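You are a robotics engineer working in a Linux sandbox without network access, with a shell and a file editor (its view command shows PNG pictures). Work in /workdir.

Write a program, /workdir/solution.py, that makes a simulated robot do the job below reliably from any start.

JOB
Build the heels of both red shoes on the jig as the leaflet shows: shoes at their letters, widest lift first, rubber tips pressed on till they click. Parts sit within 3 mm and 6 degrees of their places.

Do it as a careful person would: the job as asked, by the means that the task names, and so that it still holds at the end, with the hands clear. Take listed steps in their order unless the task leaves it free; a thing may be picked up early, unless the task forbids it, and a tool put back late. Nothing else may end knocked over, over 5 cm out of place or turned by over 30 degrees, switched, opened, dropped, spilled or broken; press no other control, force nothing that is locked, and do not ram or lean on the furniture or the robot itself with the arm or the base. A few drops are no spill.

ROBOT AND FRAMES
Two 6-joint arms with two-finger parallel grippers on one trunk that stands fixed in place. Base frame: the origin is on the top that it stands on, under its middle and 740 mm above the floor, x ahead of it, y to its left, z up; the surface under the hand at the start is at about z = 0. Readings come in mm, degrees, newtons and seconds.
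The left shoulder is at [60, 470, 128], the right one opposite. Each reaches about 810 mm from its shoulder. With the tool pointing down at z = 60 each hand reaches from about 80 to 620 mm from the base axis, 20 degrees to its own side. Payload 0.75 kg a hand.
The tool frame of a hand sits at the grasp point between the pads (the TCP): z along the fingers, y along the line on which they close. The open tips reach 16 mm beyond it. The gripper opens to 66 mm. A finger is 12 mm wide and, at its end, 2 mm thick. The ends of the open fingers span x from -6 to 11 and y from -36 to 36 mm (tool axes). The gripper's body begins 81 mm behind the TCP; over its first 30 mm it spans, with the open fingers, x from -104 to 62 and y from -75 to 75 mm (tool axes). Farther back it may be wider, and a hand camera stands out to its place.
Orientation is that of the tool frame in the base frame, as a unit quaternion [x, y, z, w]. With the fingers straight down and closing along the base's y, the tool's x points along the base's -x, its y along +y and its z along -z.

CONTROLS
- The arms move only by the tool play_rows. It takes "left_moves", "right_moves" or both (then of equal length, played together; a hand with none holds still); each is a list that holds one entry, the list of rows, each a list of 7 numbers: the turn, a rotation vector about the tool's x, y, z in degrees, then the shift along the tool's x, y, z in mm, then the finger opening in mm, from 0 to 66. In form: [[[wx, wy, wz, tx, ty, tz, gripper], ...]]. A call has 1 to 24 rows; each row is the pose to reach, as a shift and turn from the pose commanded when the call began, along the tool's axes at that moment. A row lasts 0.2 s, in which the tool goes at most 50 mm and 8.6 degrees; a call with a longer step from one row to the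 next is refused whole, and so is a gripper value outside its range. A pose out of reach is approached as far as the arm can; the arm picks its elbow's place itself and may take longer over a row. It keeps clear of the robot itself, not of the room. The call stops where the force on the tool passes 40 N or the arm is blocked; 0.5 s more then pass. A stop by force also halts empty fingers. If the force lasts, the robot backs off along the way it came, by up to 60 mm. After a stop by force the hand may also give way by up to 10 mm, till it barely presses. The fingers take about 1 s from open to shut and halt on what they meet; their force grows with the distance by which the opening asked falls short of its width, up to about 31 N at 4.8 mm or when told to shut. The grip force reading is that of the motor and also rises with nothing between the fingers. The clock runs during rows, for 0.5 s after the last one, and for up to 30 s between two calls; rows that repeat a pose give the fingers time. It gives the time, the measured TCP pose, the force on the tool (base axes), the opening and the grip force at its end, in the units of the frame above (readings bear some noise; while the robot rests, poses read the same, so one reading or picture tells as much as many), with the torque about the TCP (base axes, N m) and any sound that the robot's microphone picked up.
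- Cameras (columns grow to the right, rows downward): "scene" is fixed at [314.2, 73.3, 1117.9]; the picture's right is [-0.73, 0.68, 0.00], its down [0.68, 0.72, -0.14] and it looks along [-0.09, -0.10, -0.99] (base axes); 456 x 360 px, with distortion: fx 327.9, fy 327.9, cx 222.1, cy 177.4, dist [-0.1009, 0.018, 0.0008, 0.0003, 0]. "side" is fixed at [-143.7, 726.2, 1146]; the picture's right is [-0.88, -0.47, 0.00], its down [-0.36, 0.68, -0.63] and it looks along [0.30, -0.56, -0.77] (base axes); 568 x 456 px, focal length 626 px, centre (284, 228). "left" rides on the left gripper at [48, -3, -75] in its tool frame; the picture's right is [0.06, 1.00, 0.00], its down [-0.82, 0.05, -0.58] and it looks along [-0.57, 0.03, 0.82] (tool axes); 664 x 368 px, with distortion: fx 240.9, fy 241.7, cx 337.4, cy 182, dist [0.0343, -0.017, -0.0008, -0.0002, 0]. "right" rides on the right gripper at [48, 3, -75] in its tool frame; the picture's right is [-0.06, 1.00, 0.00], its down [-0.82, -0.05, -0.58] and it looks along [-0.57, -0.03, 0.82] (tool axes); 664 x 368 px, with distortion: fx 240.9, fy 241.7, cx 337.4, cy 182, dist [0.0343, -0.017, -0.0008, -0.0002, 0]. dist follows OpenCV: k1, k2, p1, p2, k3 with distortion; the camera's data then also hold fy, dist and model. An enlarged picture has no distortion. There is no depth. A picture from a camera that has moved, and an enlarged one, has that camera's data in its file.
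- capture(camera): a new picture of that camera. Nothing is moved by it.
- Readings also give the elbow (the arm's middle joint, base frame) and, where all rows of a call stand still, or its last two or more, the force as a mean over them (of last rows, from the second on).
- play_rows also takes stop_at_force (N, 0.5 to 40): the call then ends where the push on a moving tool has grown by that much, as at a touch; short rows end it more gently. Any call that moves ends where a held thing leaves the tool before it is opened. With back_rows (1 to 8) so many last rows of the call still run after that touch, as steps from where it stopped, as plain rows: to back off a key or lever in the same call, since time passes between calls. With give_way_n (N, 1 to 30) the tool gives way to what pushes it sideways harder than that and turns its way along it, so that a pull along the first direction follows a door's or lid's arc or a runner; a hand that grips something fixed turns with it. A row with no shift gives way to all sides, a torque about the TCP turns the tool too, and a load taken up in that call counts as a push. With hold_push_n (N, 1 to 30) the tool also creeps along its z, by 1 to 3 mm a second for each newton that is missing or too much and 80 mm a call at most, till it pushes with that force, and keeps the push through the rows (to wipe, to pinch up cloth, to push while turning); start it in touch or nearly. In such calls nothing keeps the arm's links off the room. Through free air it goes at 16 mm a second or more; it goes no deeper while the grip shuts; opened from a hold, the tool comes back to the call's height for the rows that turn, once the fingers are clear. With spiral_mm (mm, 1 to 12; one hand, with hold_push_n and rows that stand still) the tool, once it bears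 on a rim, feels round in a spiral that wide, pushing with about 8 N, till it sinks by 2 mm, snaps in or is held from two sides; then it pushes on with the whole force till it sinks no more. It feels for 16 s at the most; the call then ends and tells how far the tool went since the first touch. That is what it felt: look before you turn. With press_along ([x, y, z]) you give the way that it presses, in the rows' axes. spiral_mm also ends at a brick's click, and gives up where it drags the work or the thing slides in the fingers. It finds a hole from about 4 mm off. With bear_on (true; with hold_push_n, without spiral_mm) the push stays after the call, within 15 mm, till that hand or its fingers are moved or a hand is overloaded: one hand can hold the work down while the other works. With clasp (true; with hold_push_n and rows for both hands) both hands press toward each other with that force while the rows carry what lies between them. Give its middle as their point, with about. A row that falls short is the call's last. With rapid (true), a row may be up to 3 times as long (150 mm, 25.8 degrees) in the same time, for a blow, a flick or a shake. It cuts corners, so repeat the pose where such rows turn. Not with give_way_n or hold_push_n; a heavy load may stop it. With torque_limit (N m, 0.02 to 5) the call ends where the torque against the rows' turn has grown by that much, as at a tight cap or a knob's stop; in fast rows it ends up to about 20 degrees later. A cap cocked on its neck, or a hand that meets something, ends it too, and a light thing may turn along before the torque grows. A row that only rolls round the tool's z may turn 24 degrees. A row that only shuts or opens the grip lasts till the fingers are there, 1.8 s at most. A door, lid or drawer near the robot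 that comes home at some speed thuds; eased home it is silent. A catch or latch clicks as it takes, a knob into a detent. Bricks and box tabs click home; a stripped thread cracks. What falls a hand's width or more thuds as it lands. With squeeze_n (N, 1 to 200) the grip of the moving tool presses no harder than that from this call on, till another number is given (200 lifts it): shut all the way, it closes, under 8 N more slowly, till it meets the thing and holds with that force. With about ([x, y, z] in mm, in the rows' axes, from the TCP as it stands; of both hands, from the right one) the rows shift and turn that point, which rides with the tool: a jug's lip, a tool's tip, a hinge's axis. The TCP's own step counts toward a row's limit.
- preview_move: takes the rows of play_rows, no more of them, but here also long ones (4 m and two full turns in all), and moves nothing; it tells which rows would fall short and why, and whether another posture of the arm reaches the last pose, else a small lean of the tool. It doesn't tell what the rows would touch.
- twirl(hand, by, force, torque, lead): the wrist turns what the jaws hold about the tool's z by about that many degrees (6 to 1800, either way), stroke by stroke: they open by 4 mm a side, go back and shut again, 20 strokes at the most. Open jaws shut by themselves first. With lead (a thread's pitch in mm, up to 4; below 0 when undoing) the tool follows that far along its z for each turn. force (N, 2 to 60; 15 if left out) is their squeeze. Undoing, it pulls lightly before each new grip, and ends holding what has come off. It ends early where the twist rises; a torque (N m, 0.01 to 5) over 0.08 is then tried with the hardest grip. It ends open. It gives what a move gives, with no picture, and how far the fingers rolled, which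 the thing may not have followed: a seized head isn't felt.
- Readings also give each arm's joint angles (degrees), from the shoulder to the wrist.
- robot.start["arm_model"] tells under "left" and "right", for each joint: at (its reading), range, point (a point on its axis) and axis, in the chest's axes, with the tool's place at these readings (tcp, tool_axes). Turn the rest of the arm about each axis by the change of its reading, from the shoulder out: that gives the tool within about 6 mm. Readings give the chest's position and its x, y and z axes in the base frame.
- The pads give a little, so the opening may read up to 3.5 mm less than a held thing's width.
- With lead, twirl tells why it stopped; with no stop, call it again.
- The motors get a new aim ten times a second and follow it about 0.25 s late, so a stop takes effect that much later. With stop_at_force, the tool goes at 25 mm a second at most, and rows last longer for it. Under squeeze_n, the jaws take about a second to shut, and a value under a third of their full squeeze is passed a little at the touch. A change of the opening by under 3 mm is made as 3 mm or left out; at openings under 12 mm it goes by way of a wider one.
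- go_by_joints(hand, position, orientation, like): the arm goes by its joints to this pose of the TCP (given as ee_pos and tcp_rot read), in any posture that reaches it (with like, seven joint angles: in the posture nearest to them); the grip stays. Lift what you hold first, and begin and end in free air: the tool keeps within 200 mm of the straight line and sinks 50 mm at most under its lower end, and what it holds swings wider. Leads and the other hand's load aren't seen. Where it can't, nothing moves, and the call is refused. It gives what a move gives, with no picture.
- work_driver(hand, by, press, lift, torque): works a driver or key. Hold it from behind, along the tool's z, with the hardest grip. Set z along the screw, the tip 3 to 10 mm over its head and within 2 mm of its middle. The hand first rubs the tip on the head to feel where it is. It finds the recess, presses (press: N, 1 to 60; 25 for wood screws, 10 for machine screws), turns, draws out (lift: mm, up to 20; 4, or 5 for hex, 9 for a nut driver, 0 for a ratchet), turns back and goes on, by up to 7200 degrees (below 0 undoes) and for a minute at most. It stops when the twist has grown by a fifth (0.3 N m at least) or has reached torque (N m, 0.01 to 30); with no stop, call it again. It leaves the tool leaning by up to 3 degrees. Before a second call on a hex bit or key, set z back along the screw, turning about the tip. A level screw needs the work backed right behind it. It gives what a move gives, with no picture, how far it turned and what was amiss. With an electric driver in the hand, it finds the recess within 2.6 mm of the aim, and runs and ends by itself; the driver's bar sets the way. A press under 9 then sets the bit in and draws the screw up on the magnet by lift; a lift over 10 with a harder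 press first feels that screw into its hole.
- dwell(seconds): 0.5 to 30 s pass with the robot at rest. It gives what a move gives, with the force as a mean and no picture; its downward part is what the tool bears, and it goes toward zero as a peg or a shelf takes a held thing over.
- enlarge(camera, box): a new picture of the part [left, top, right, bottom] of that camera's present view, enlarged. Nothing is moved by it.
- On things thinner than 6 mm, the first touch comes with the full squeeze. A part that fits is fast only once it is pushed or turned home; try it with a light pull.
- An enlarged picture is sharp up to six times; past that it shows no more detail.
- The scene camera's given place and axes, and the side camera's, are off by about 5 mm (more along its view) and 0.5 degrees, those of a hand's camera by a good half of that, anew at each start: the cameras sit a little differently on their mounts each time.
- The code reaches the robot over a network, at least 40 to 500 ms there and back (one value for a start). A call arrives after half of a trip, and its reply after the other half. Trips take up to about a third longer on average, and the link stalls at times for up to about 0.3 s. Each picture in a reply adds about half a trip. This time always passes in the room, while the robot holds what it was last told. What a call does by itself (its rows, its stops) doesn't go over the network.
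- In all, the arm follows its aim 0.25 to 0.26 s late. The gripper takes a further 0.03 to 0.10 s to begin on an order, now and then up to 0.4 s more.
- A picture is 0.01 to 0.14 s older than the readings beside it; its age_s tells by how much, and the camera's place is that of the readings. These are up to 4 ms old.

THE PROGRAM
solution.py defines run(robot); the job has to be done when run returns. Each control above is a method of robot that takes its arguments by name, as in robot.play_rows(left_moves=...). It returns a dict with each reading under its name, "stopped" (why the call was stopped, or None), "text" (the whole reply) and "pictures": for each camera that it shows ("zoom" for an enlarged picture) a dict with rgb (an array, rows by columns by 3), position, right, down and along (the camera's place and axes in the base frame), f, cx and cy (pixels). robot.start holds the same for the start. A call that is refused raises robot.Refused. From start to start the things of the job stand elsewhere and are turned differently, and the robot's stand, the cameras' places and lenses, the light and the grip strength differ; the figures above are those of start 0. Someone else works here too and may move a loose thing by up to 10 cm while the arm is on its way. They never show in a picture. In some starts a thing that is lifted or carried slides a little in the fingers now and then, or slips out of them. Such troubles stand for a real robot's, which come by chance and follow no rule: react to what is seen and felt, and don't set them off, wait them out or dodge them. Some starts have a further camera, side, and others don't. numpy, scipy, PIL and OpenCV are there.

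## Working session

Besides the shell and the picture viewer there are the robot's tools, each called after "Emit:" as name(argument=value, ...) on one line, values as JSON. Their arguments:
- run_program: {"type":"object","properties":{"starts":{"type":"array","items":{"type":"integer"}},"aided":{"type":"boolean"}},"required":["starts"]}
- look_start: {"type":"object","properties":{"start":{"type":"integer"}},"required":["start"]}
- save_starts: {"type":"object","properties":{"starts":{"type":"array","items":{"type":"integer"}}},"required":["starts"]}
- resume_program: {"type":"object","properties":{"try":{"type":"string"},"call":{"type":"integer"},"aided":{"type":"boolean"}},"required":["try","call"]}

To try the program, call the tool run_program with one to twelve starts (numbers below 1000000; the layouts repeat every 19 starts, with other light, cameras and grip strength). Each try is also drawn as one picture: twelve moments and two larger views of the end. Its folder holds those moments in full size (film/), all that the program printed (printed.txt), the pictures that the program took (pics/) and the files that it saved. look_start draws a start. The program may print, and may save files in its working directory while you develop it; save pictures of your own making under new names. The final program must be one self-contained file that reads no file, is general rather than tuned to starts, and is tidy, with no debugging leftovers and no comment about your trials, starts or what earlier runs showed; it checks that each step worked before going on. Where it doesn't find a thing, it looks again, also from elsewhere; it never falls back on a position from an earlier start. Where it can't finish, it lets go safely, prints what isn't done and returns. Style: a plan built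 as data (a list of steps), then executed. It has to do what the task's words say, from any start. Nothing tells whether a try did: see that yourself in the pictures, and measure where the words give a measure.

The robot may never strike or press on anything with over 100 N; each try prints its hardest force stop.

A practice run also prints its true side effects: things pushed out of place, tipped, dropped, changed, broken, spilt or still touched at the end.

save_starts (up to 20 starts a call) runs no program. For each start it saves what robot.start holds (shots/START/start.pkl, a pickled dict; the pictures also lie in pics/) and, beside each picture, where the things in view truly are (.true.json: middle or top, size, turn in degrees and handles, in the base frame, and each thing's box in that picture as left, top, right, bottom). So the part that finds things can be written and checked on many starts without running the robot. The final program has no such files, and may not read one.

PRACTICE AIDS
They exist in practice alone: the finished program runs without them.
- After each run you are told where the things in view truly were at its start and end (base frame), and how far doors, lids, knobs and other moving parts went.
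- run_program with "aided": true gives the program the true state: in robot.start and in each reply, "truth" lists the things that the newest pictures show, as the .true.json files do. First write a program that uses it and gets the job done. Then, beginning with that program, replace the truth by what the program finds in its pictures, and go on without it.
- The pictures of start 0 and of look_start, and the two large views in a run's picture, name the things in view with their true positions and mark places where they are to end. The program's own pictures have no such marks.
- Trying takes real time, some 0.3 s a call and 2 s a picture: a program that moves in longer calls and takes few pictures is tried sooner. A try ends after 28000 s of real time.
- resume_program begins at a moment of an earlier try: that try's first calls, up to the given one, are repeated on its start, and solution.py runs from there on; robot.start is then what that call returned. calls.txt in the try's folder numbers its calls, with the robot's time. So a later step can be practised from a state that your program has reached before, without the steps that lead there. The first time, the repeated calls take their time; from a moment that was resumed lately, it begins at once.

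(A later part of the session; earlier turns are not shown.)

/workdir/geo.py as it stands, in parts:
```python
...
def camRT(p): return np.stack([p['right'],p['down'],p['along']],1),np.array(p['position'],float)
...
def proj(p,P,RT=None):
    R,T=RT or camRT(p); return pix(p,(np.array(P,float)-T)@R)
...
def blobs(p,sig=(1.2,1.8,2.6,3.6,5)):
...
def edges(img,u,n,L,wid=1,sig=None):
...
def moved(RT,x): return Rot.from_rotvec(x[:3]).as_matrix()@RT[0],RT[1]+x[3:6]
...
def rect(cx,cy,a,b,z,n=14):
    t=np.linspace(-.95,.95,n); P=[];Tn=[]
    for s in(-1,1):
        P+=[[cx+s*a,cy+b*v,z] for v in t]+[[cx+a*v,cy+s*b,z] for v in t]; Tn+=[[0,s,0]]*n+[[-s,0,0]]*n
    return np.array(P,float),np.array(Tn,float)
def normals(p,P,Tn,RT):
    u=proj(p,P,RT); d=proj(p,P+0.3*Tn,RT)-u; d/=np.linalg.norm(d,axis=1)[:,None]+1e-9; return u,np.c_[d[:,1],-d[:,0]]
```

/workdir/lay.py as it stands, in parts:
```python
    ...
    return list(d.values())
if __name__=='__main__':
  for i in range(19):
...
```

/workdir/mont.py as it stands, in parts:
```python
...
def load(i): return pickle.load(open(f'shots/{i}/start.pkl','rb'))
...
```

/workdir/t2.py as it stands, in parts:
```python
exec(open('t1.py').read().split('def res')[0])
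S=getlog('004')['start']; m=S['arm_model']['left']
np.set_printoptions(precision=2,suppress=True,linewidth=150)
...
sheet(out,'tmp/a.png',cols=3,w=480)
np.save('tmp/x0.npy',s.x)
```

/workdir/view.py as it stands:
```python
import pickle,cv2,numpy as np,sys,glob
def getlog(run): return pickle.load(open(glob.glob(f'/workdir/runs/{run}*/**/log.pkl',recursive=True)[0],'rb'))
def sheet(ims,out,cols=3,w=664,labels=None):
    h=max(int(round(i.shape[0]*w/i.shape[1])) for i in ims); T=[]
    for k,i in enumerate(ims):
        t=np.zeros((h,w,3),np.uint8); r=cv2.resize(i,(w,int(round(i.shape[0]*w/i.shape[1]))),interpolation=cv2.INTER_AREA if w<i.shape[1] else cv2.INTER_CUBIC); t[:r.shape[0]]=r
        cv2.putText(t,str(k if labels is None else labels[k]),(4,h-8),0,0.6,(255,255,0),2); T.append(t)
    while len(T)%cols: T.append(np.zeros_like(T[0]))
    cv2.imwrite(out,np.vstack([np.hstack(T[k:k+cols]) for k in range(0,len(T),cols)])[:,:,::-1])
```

View /workdir/tmp/a.png

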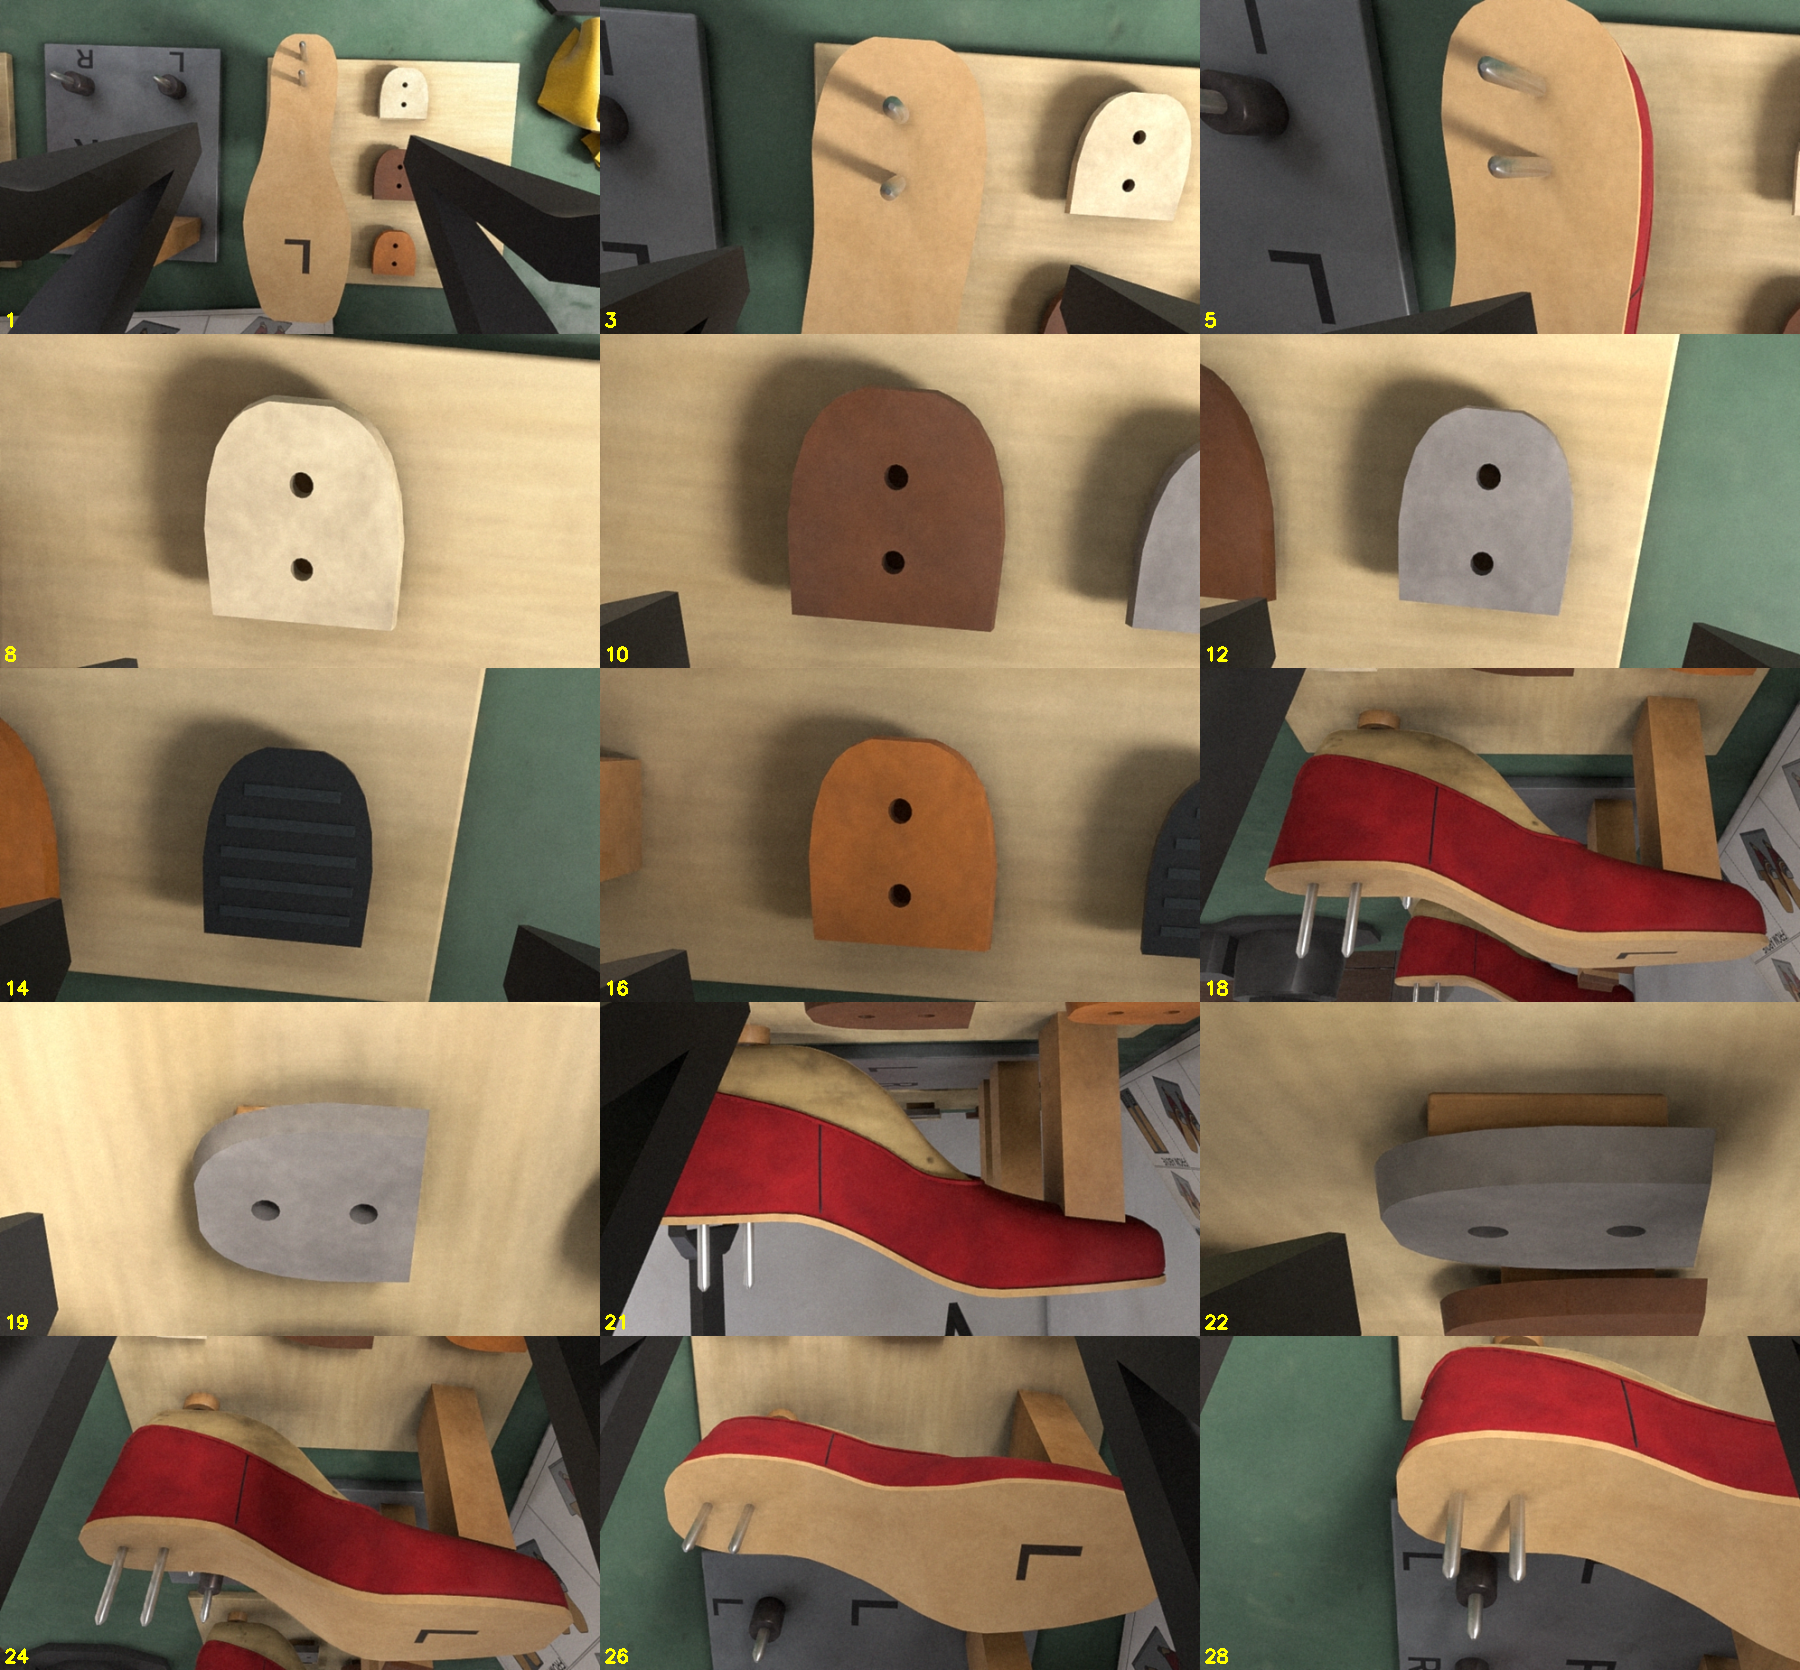

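View /workdir/tmp/b.png

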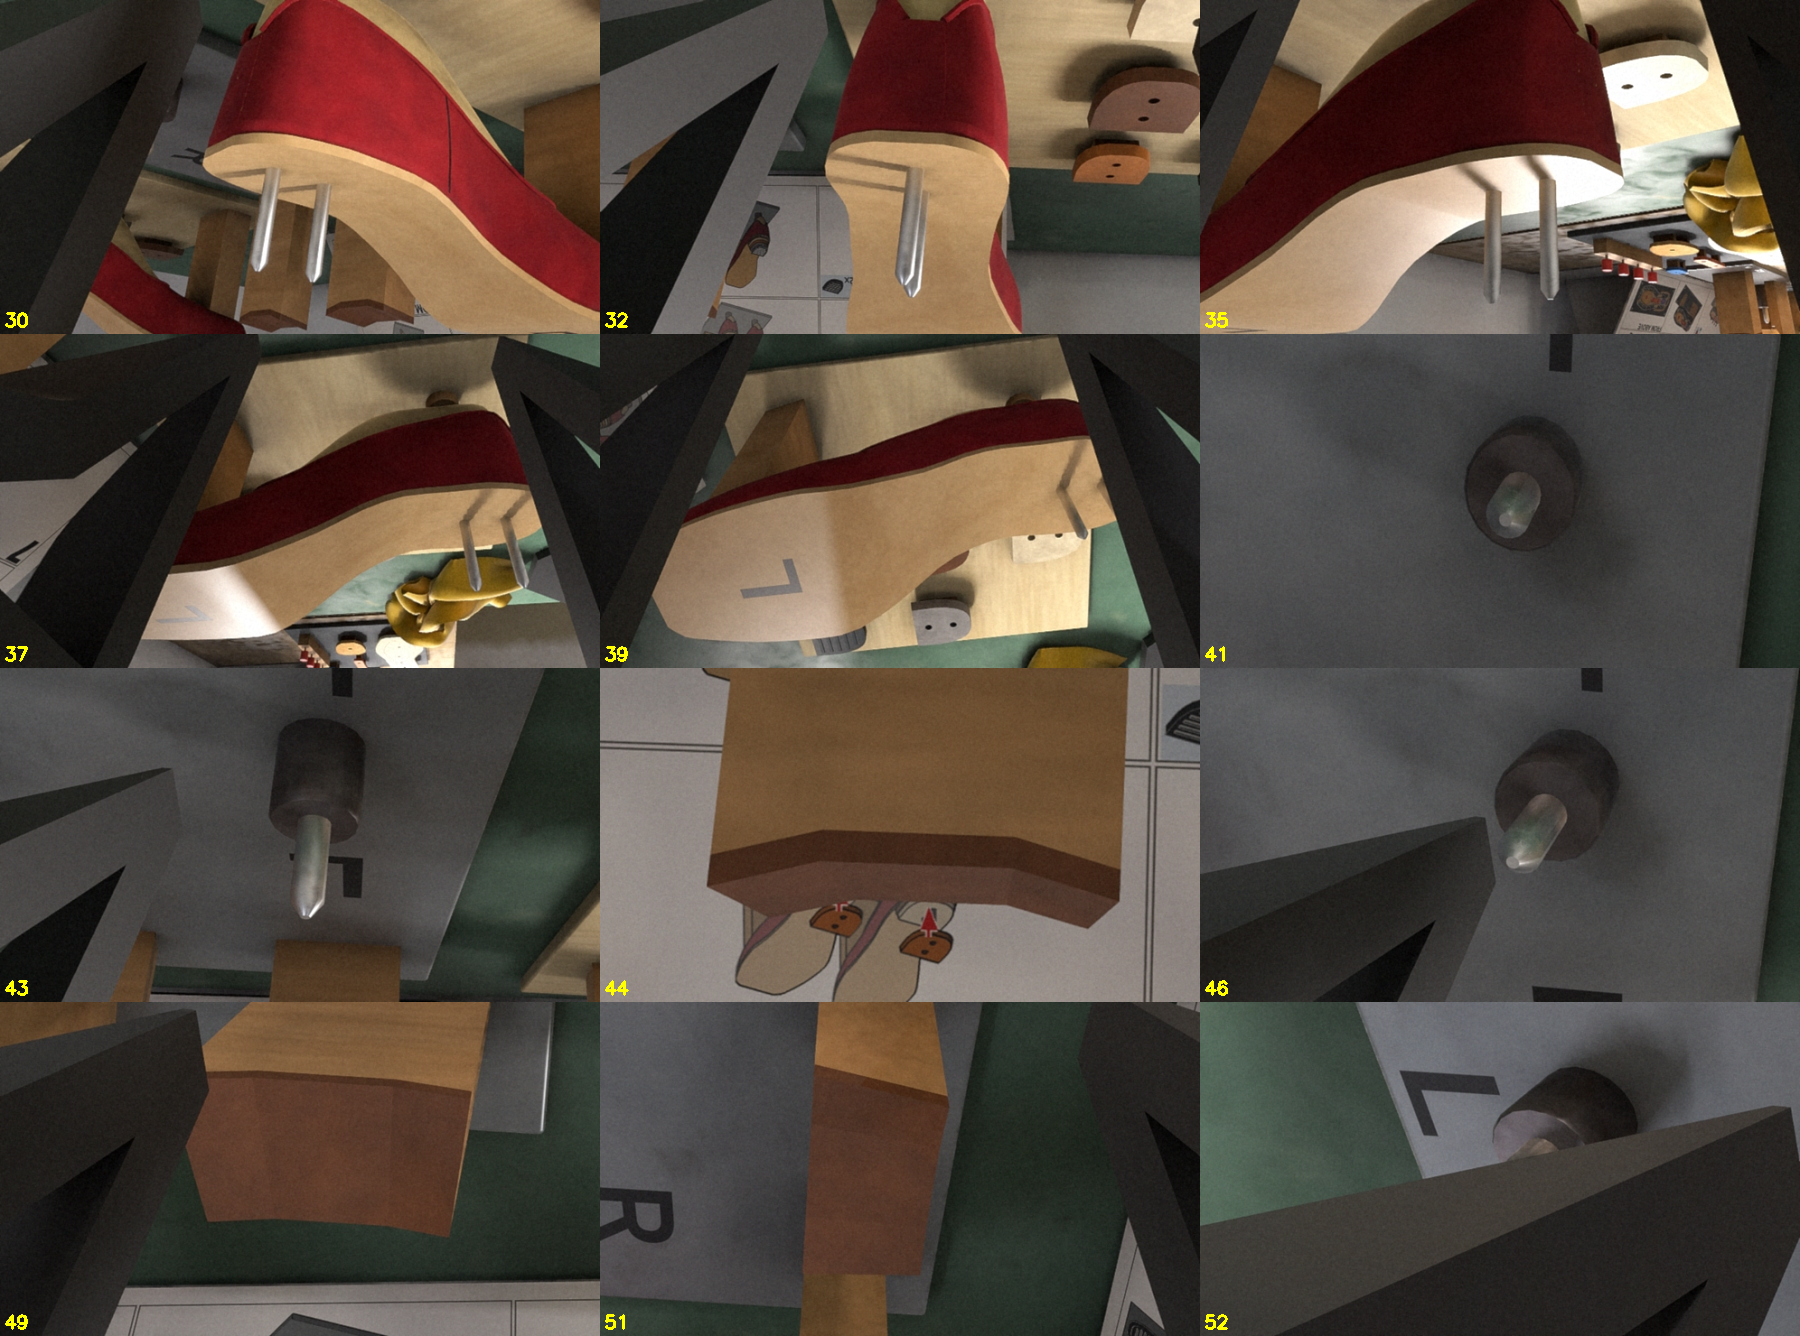

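View /workdir/tmp/c.png

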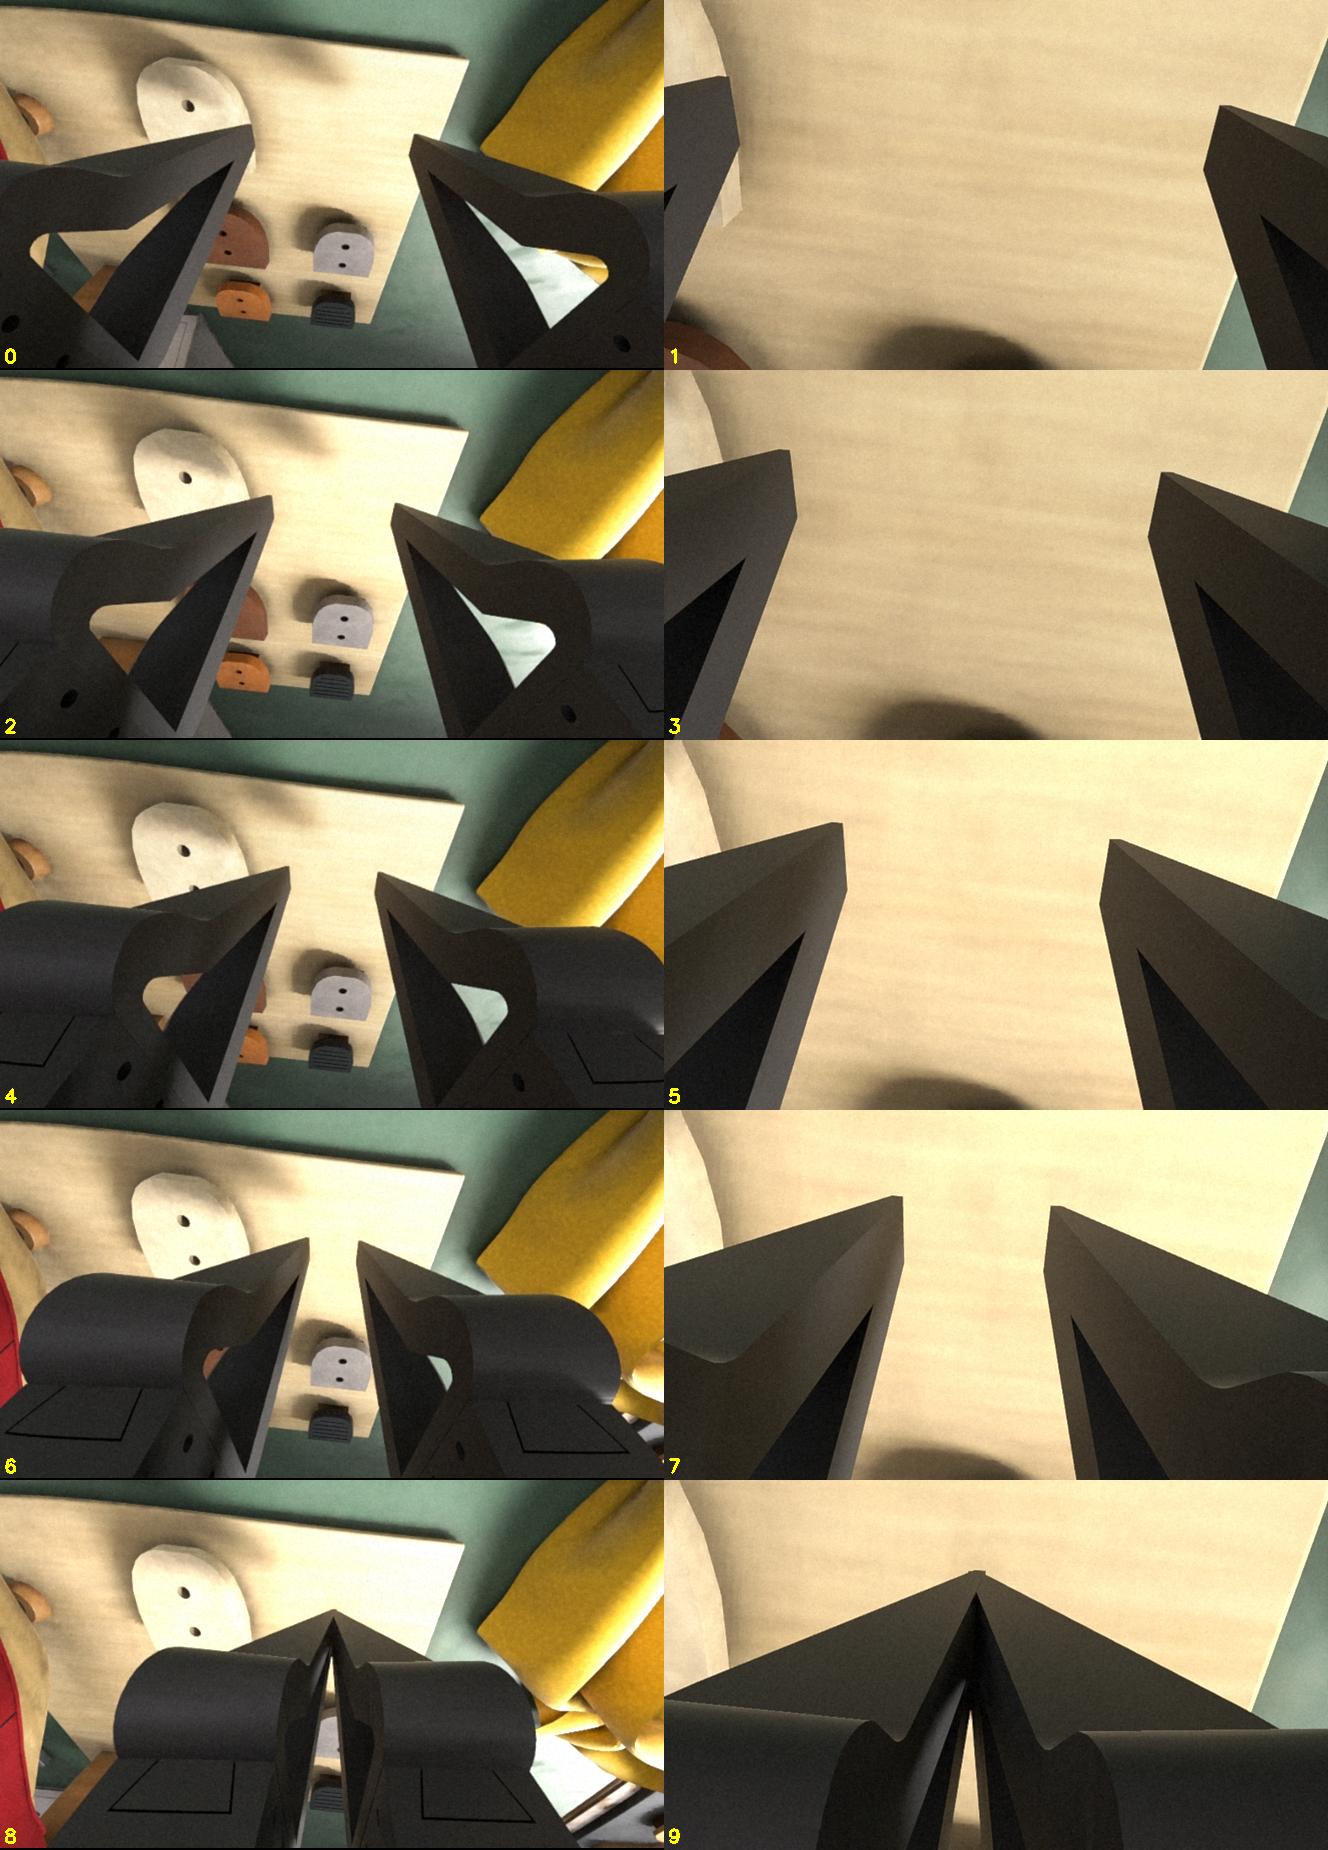

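```bash
cd /workdir; cat > ba0.py <<'E'
from view import *; from geo import *
np.set_printoptions(precision=2,suppress=True,linewidth=170)
G=getlog('004'); m=G['start']['arm_model']['left']
A=[e for e in getlog('005')['log'] if e['kind']=='pic']; A4=[e for e in G['log'] if e['kind']=='pic']
ALL=A+A4
def lever(q):
    F,Ax,P=fk(m,q); pts=[(P[1]+P[2])/2,(P[2]+P[4])/2,P[4]+0.5*(F[:3,3]-P[4])]; ms=[.8,.7,.9]
    tau=np.zeros(6)
    for j in range(6):
        for k,(p,w) in enumerate(zip(pts,ms)):
            if j<(2,4,6)[k]: tau[j]+=Ax[j]@np.cross(p-P[j],[0,0,-w*9.81])/1000
    return tau
for e in ALL:
    e['q']=q6(e,'left'); e['K']=np.linalg.inv(fk(m,e['q'])[0])@mat(*camRT(e['pic'])); e['tau']=lever(e['q']); e['img']=np.log(cv2.GaussianBlur(e['pic']['rgb'].astype(np.float32),(0,0),0.7)+20)
def cam(e,x):
    M=fk(m,e['q']+x[:6]+x[12:18]*e['tau'])[0]@e['K']@xf(np.r_[np.radians(x[6:9]),x[9:12]]); return M[:3,:3],M[:3,3]
FP=[np.array([[0,150],[100,150],[250,118],[260,125],[262,152],[150,368],[0,368]]),np.array([[664,185],[590,185],[415,128],[403,158],[472,368],[664,368]])]
FM=np.zeros((368,664),np.uint8); cv2.fillPoly(FM,FP,1); FM=cv2.dilate(FM,np.ones((7,7)))
BASE=A[0]['pic']
def free(p,P,RT):
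    X=(P-RT[1])@RT[0]; u=pix(p,X); v=np.int32(np.clip(pix(BASE,X),0,[663,367])); H,W=p['rgb'].shape[:2]
    return (X[:,2]>20)&(u[:,0]>3)&(u[:,0]<W-4)&(u[:,1]>3)&(u[:,1]<H-4)&(FM[v[:,1],v[:,0]]==0)&((X[:,0]**2+X[:,1]**2)<3*X[:,2]**2)
def hit(T,P,lo,hi):
    d=P-T; a=(np.array(lo)-T)/(d+1e-9); b=(np.array(hi)-T)/(d+1e-9); t0=np.minimum(a,b).max(1); t1=np.maximum(a,b).min(1); return (t0<t1)&(t0<0.99)&(t1>0)
OCC=[([226,145,20],[340,205,132]),([330,132,60],[458,218,132]),([395,150,8],[440,200,100]),([392,-5,9],[440,58,120]),([392,-110,9],[440,-46,120]),([226,-260,20],[460,-175,132])]
def vis(p,P,RT,occ=OCC):
    ok=free(p,P,RT)
    for lo,hi in occ: ok&=~hit(RT[1],P,lo,hi)
    return ok
def place(P,c,t=True):
    a=np.radians(c[2]); R=np.array([[np.cos(a),-np.sin(a),0],[np.sin(a),np.cos(a),0],[0,0,1]]); return P@R.T+(np.r_[c[:2],0] if t else 0)
C=np.array([[-85,12],[0,12],[85,12],[0,94]])
H0=np.array([[c[0]+s*10,c[1],23] for c in C for s in(-1,1)],float)
def Lshape(x0,y0,h,w,s,z,n=3):
    V=np.array([[x0,y0],[x0+h,y0],[x0+h,y0-s],[x0+s*.85,y0-s],[x0+s*.85,y0-w],[x0,y0-w]]); P=[];T=[]
    for a,b in zip(V,np.roll(V,-1,0)):
        l=np.linalg.norm(b-a)
        for t in (np.linspace(.2,.8,n) if l>8 else [.5]): P.append([*(a+(b-a)*t),z]); T.append([*(b-a)/l,0])
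    return np.array(P),np.array(T)
# x: 18 arm, board(3) 18:21, zb 21, jig(3) 22:25, zj 25, bigL 26:31, smallL 31:36
def model(x):
    B,Bt=rect(0,0,125,135,x[21]); J,Jt=rect(0,0,120,100,x[25]); l1,t1=Lshape(*x[26:31],x[25]); l2,t2=Lshape(*x[31:36],x[25])
    J=np.r_[J,l1,l2]; Jt=np.r_[Jt,t1,t2]
    return np.r_[place(B,x[18:21]),place(J,x[22:25])],np.r_[place(Bt,x[18:21],0),place(Jt,x[22:25],0)],place(H0,x[18:21])
if __name__=='__main__':
    x=np.r_[np.load('tmp/x0.npy'),np.zeros(6),341,262.8,.55,8,330,-25,0,8,-14.3,63.8,32,25,6,-114,59.5,20,16,3.8]; x0=x.copy()
    sg=np.r_[[5]*6,[.3]*3,[3]*3,1e-3,1,1,1,1,1e-3,.3,.3,.3,2,.1,.1,.02,2,[2]*10]; x0[:18]=0
    U=[e for e in ALL if not e['tag']]
    for e in U: e['B']=blobs(e['pic'],sig=[s*e['pic']['f']/241 for s in (1.2,1.8,2.6,3.6)]) if e['box'] is None else np.zeros((0,4)); e['d']=np.zeros(6)
    for it,Lr in enumerate((5,3,2,2)):
        P,Tn,H=model(x)
        for e in U:
            p=e['pic']; RT=moved(cam(e,x),e['d']); z=p['f']/241; ok=np.nonzero(vis(p,P,RT))[0]; e['o']=None
            if len(ok):
                u,n=normals(p,P[ok],Tn[ok],RT); t,g=edges(e['img'],u,n,int(Lr*z+.5)); k=g>0.08; e['o']=(ok[k],(u+n*t[:,None])[k],n[k])
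            e['h']=None
            if len(e['B']):
                ok=vis(p,H,RT); D=np.linalg.norm(proj(p,H,RT)[:,None]-e['B'][None,:,:2],axis=2); ok&=D.min(1)<Lr; e['h']=(np.nonzero(ok)[0],e['B'][D.argmin(1)[ok],:2])
        def one(e,RT,P,H):
            r=[np.zeros(0)]; z=max(1,e['pic']['f']/241/1.5)
            if e['o']: i,u,n=e['o']; r.append(((proj(e['pic'],P[i],RT)-u)*n).sum(1)/z)
            if e['h']: r.append((proj(e['pic'],H[e['h'][0]],RT)-e['h'][1]).ravel()*1.5)
            return np.concatenate(r)
        def res(x):
            P,Tn,H=model(x); return np.concatenate([one(e,cam(e,x),P,H) for e in U]+[(x-x0)/sg*.5])
        s=least_squares(res,x,loss='cauchy',f_scale=0.5,max_nfev=12,x_scale=sg); x=s.x; print(x,np.median(abs(s.fun))*1.48,len(s.fun))
        P,Tn,H=model(x)
        for k,e in enumerate(U):
            RT=cam(e,x); r0=one(e,RT,P,H)
            s=least_squares(lambda d:np.r_[one(e,moved(RT,d),P,H),d[:3]/np.radians(.3)*.3,d[3:]/1*.3],np.zeros(6),loss='cauchy',f_scale=.4,x_scale=[.01]*3+[1]*3); e['d']=s.x
            if it==3 and e['box'] is None and len(r0)>25: print(k,len(r0),'%.2f %.2f'%(np.median(abs(r0))*1.48,np.median(abs(s.fun))*1.48),np.degrees(s.x[:3]),s.x[3:])
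    pickle.dump((x,[e.get('d',np.zeros(6)) for e in ALL]),open('tmp/ba0.pkl','wb'))
E
time python3 ba0.py
```

```text
[  -1.62   -0.5     0.18    4.05   -0.56   -3.73    0.27    1.07   -2.      0.88    1.59   -0.31   -0.      0.01   -0.04    0.26    0.02   -0.    344.4   262.37    0.73
    7.78  335.01  -25.15    0.22    7.88  -15.99   62.37   32.28   23.59    5.74 -114.89   58.76   21.68   15.32    3.64] 0.6146088720583911 3077
[  -1.68   -0.51    0.18    4.08   -0.61   -1.73    0.25   -0.04   -0.33    2.21    1.61   -0.33   -0.      0.01   -0.03    0.25   -0.03   -0.    344.63  262.46    0.78
    7.83  335.54  -25.      0.3     7.78  -15.95   62.25   32.21   23.51    5.69 -114.93   58.77   21.65   15.29    3.76] 0.5995296419416976 3096
[  -1.69   -0.51    0.16    4.08   -0.61   -1.77    0.25   -0.02   -0.36    2.18    1.63   -0.33    0.      0.01   -0.02    0.25   -0.04   -0.    344.68  262.49    0.8
    7.86  335.64  -25.      0.29    7.78  -15.97   62.31   32.2    23.55    5.73 -115.06   58.81   21.75   15.26    3.82] 0.5880713770338892 2930
[  -1.7    -0.5     0.19    4.08   -0.6    -1.76    0.25   -0.02   -0.35    2.16    1.6    -0.33    0.      0.01   -0.03    0.24   -0.03    0.    344.7   262.48    0.8
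    7.85  335.65  -25.      0.29    7.8   -15.97   62.28   32.19   23.52    5.69 -114.96   58.78   21.64   15.25    3.76] 0.5865010149869831 2933
0 71 0.30 0.20 [-0.09 -0.03  0.03] [-0.39  0.79 -0.24]
2 63 1.49 0.25 [-0.17  0.26 -0.03] [0.19 0.52 1.02]
4 54 0.29 0.14 [0.05 0.03 0.02] [ 0.23 -0.17 -0.29]
6 57 0.52 0.17 [-0.11  0.25 -0.03] [ 1.45  0.65 -0.52]
7 42 0.39 0.17 [0.01 0.31 0.01] [ 1.23 -0.17  0.67]
9 27 1.29 0.11 [0.06 0.15 0.01] [ 0.03  0.52 -0.43]
17 29 0.83 0.13 [0.09 0.04 0.3 ] [-0.37 -3.65  0.06]
20 35 0.88 0.19 [-0.08  0.19  0.05] [-0.12  0.66 -0.8 ]
23 33 1.77 0.21 [-0.46  0.22  0.03] [ 0.48 -0.47 -0.7 ]
25 64 0.69 0.13 [-0.2   0.29 -0.07] [ 1.74  0.52 -0.57]
27 38 0.66 0.12 [-0.05  0.02 -0.01] [0.56 0.21 0.12]
29 28 1.69 0.16 [-0.23  0.44  0.09] [-0.23  0.01  0.98]
31 49 0.67 0.28 [0.4  0.23 0.24] [ 1.17 -3.16  0.05]
33 65 0.54 0.21 [-0.12  0.4  -0.07] [2.36 0.83 1.33]
34 28 1.59 0.21 [ 0.52  0.25 -0.37] [-0.64 -0.95  0.64]
36 27 0.96 0.15 [ 0.43 -0.05 -0.25] [-0.   -1.14  0.34]
38 61 0.44 0.20 [-0.18  0.29  0.06] [1.94 0.94 1.18]
40 77 0.80 0.22 [-0.1   0.38  0.04] [1.14 0.18 1.09]
42 60 0.83 0.29 [0.03 0.61 0.03] [-0.2  -0.67  2.36]
45 57 1.05 0.25 [ 0.35 -0.03 -0.19] [ 0.44 -0.11  0.26]
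47 75 0.43 0.23 [-0.07  0.36  0.03] [1.61 0.16 0.58]
48 34 0.74 0.15 [0.02 0.04 0.26] [0.35 0.26 0.  ]
50 47 0.40 0.20 [-0.47  0.01  0.12] [ 0.22  2.46 -0.7 ]
53 51 0.34 0.22 [-0.04  0.09 -0.05] [ 1.17  0.25 -0.88]
54 89 0.48 0.18 [-0.11  0.09 -0.1 ] [ 1.05  0.59 -0.8 ]
55 63 0.42 0.15 [0.09 0.11 0.  ] [ 0.86 -0.41  0.38]
56 50 0.34 0.23 [ 0.05  0.26 -0.01] [ 0.99 -0.21  0.68]
58 53 0.55 0.13 [-0.01  0.09  0.  ] [ 1.24  0.28 -0.55]
59 53 0.26 0.09 [-0.02  0.23 -0.06] [ 1.2  -0.16 -0.16]
60 38 0.32 0.19 [-0.03  0.38  0.08] [1.94 0.51 0.25]
62 28 0.86 0.31 [-0.14  0.09  0.14] [-0.34  1.03 -1.05]
64 29 0.89 0.19 [-0.44  0.62  0.05] [ 2.26 -0.97 -2.69]
65 37 0.47 0.13 [ 0.01  0.21 -0.09] [ 1.36 -0.14 -0.24]
66 71 0.29 0.19 [-0.1  -0.02 -0.01] [0.06 1.07 0.02]
67 67 1.01 0.17 [-0.09  0.29 -0.14] [0.43 0.57 0.56]
68 59 0.45 0.21 [-0.07  0.17 -0.09] [0.71 0.54 0.99]
69 55 1.49 0.17 [-0.1   0.33 -0.12] [0.36 0.33 0.15]
71 55 1.74 0.17 [0.04 0.04 0.06] [ 2.03 -0.12  0.22]
72 75 0.64 0.24 [-0.07  0.34 -0.06] [1.04 1.01 0.95]
73 59 0.34 0.20 [-0.05  0.05  0.11] [0.24 0.27 0.72]
74 66 0.79 0.31 [0.2  0.72 0.02] [ 2.04 -1.23  2.48]
75 58 0.61 0.27 [ 0.35 -0.02  0.04] [ 0.18 -1.22 -0.81]
76 55 1.22 0.22 [-0.06  0.67 -0.03] [ 0.06 -0.46  2.45]
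77 77 0.83 0.23 [-0.04  0.12  0.08] [1.65 0.49 0.24]
78 37 0.59 0.21 [-0.06  0.04  0.18] [0.05 0.62 0.14]
79 54 0.79 0.20 [-0.5   0.3   0.14] [ 1.62  2.65 -0.58]
80 55 0.37 0.13 [-0.07  0.04 -0.17] [ 0.87  0.73 -0.21]
real	1m19.902s
user	1m20.100s
sys	0m2.412s
```

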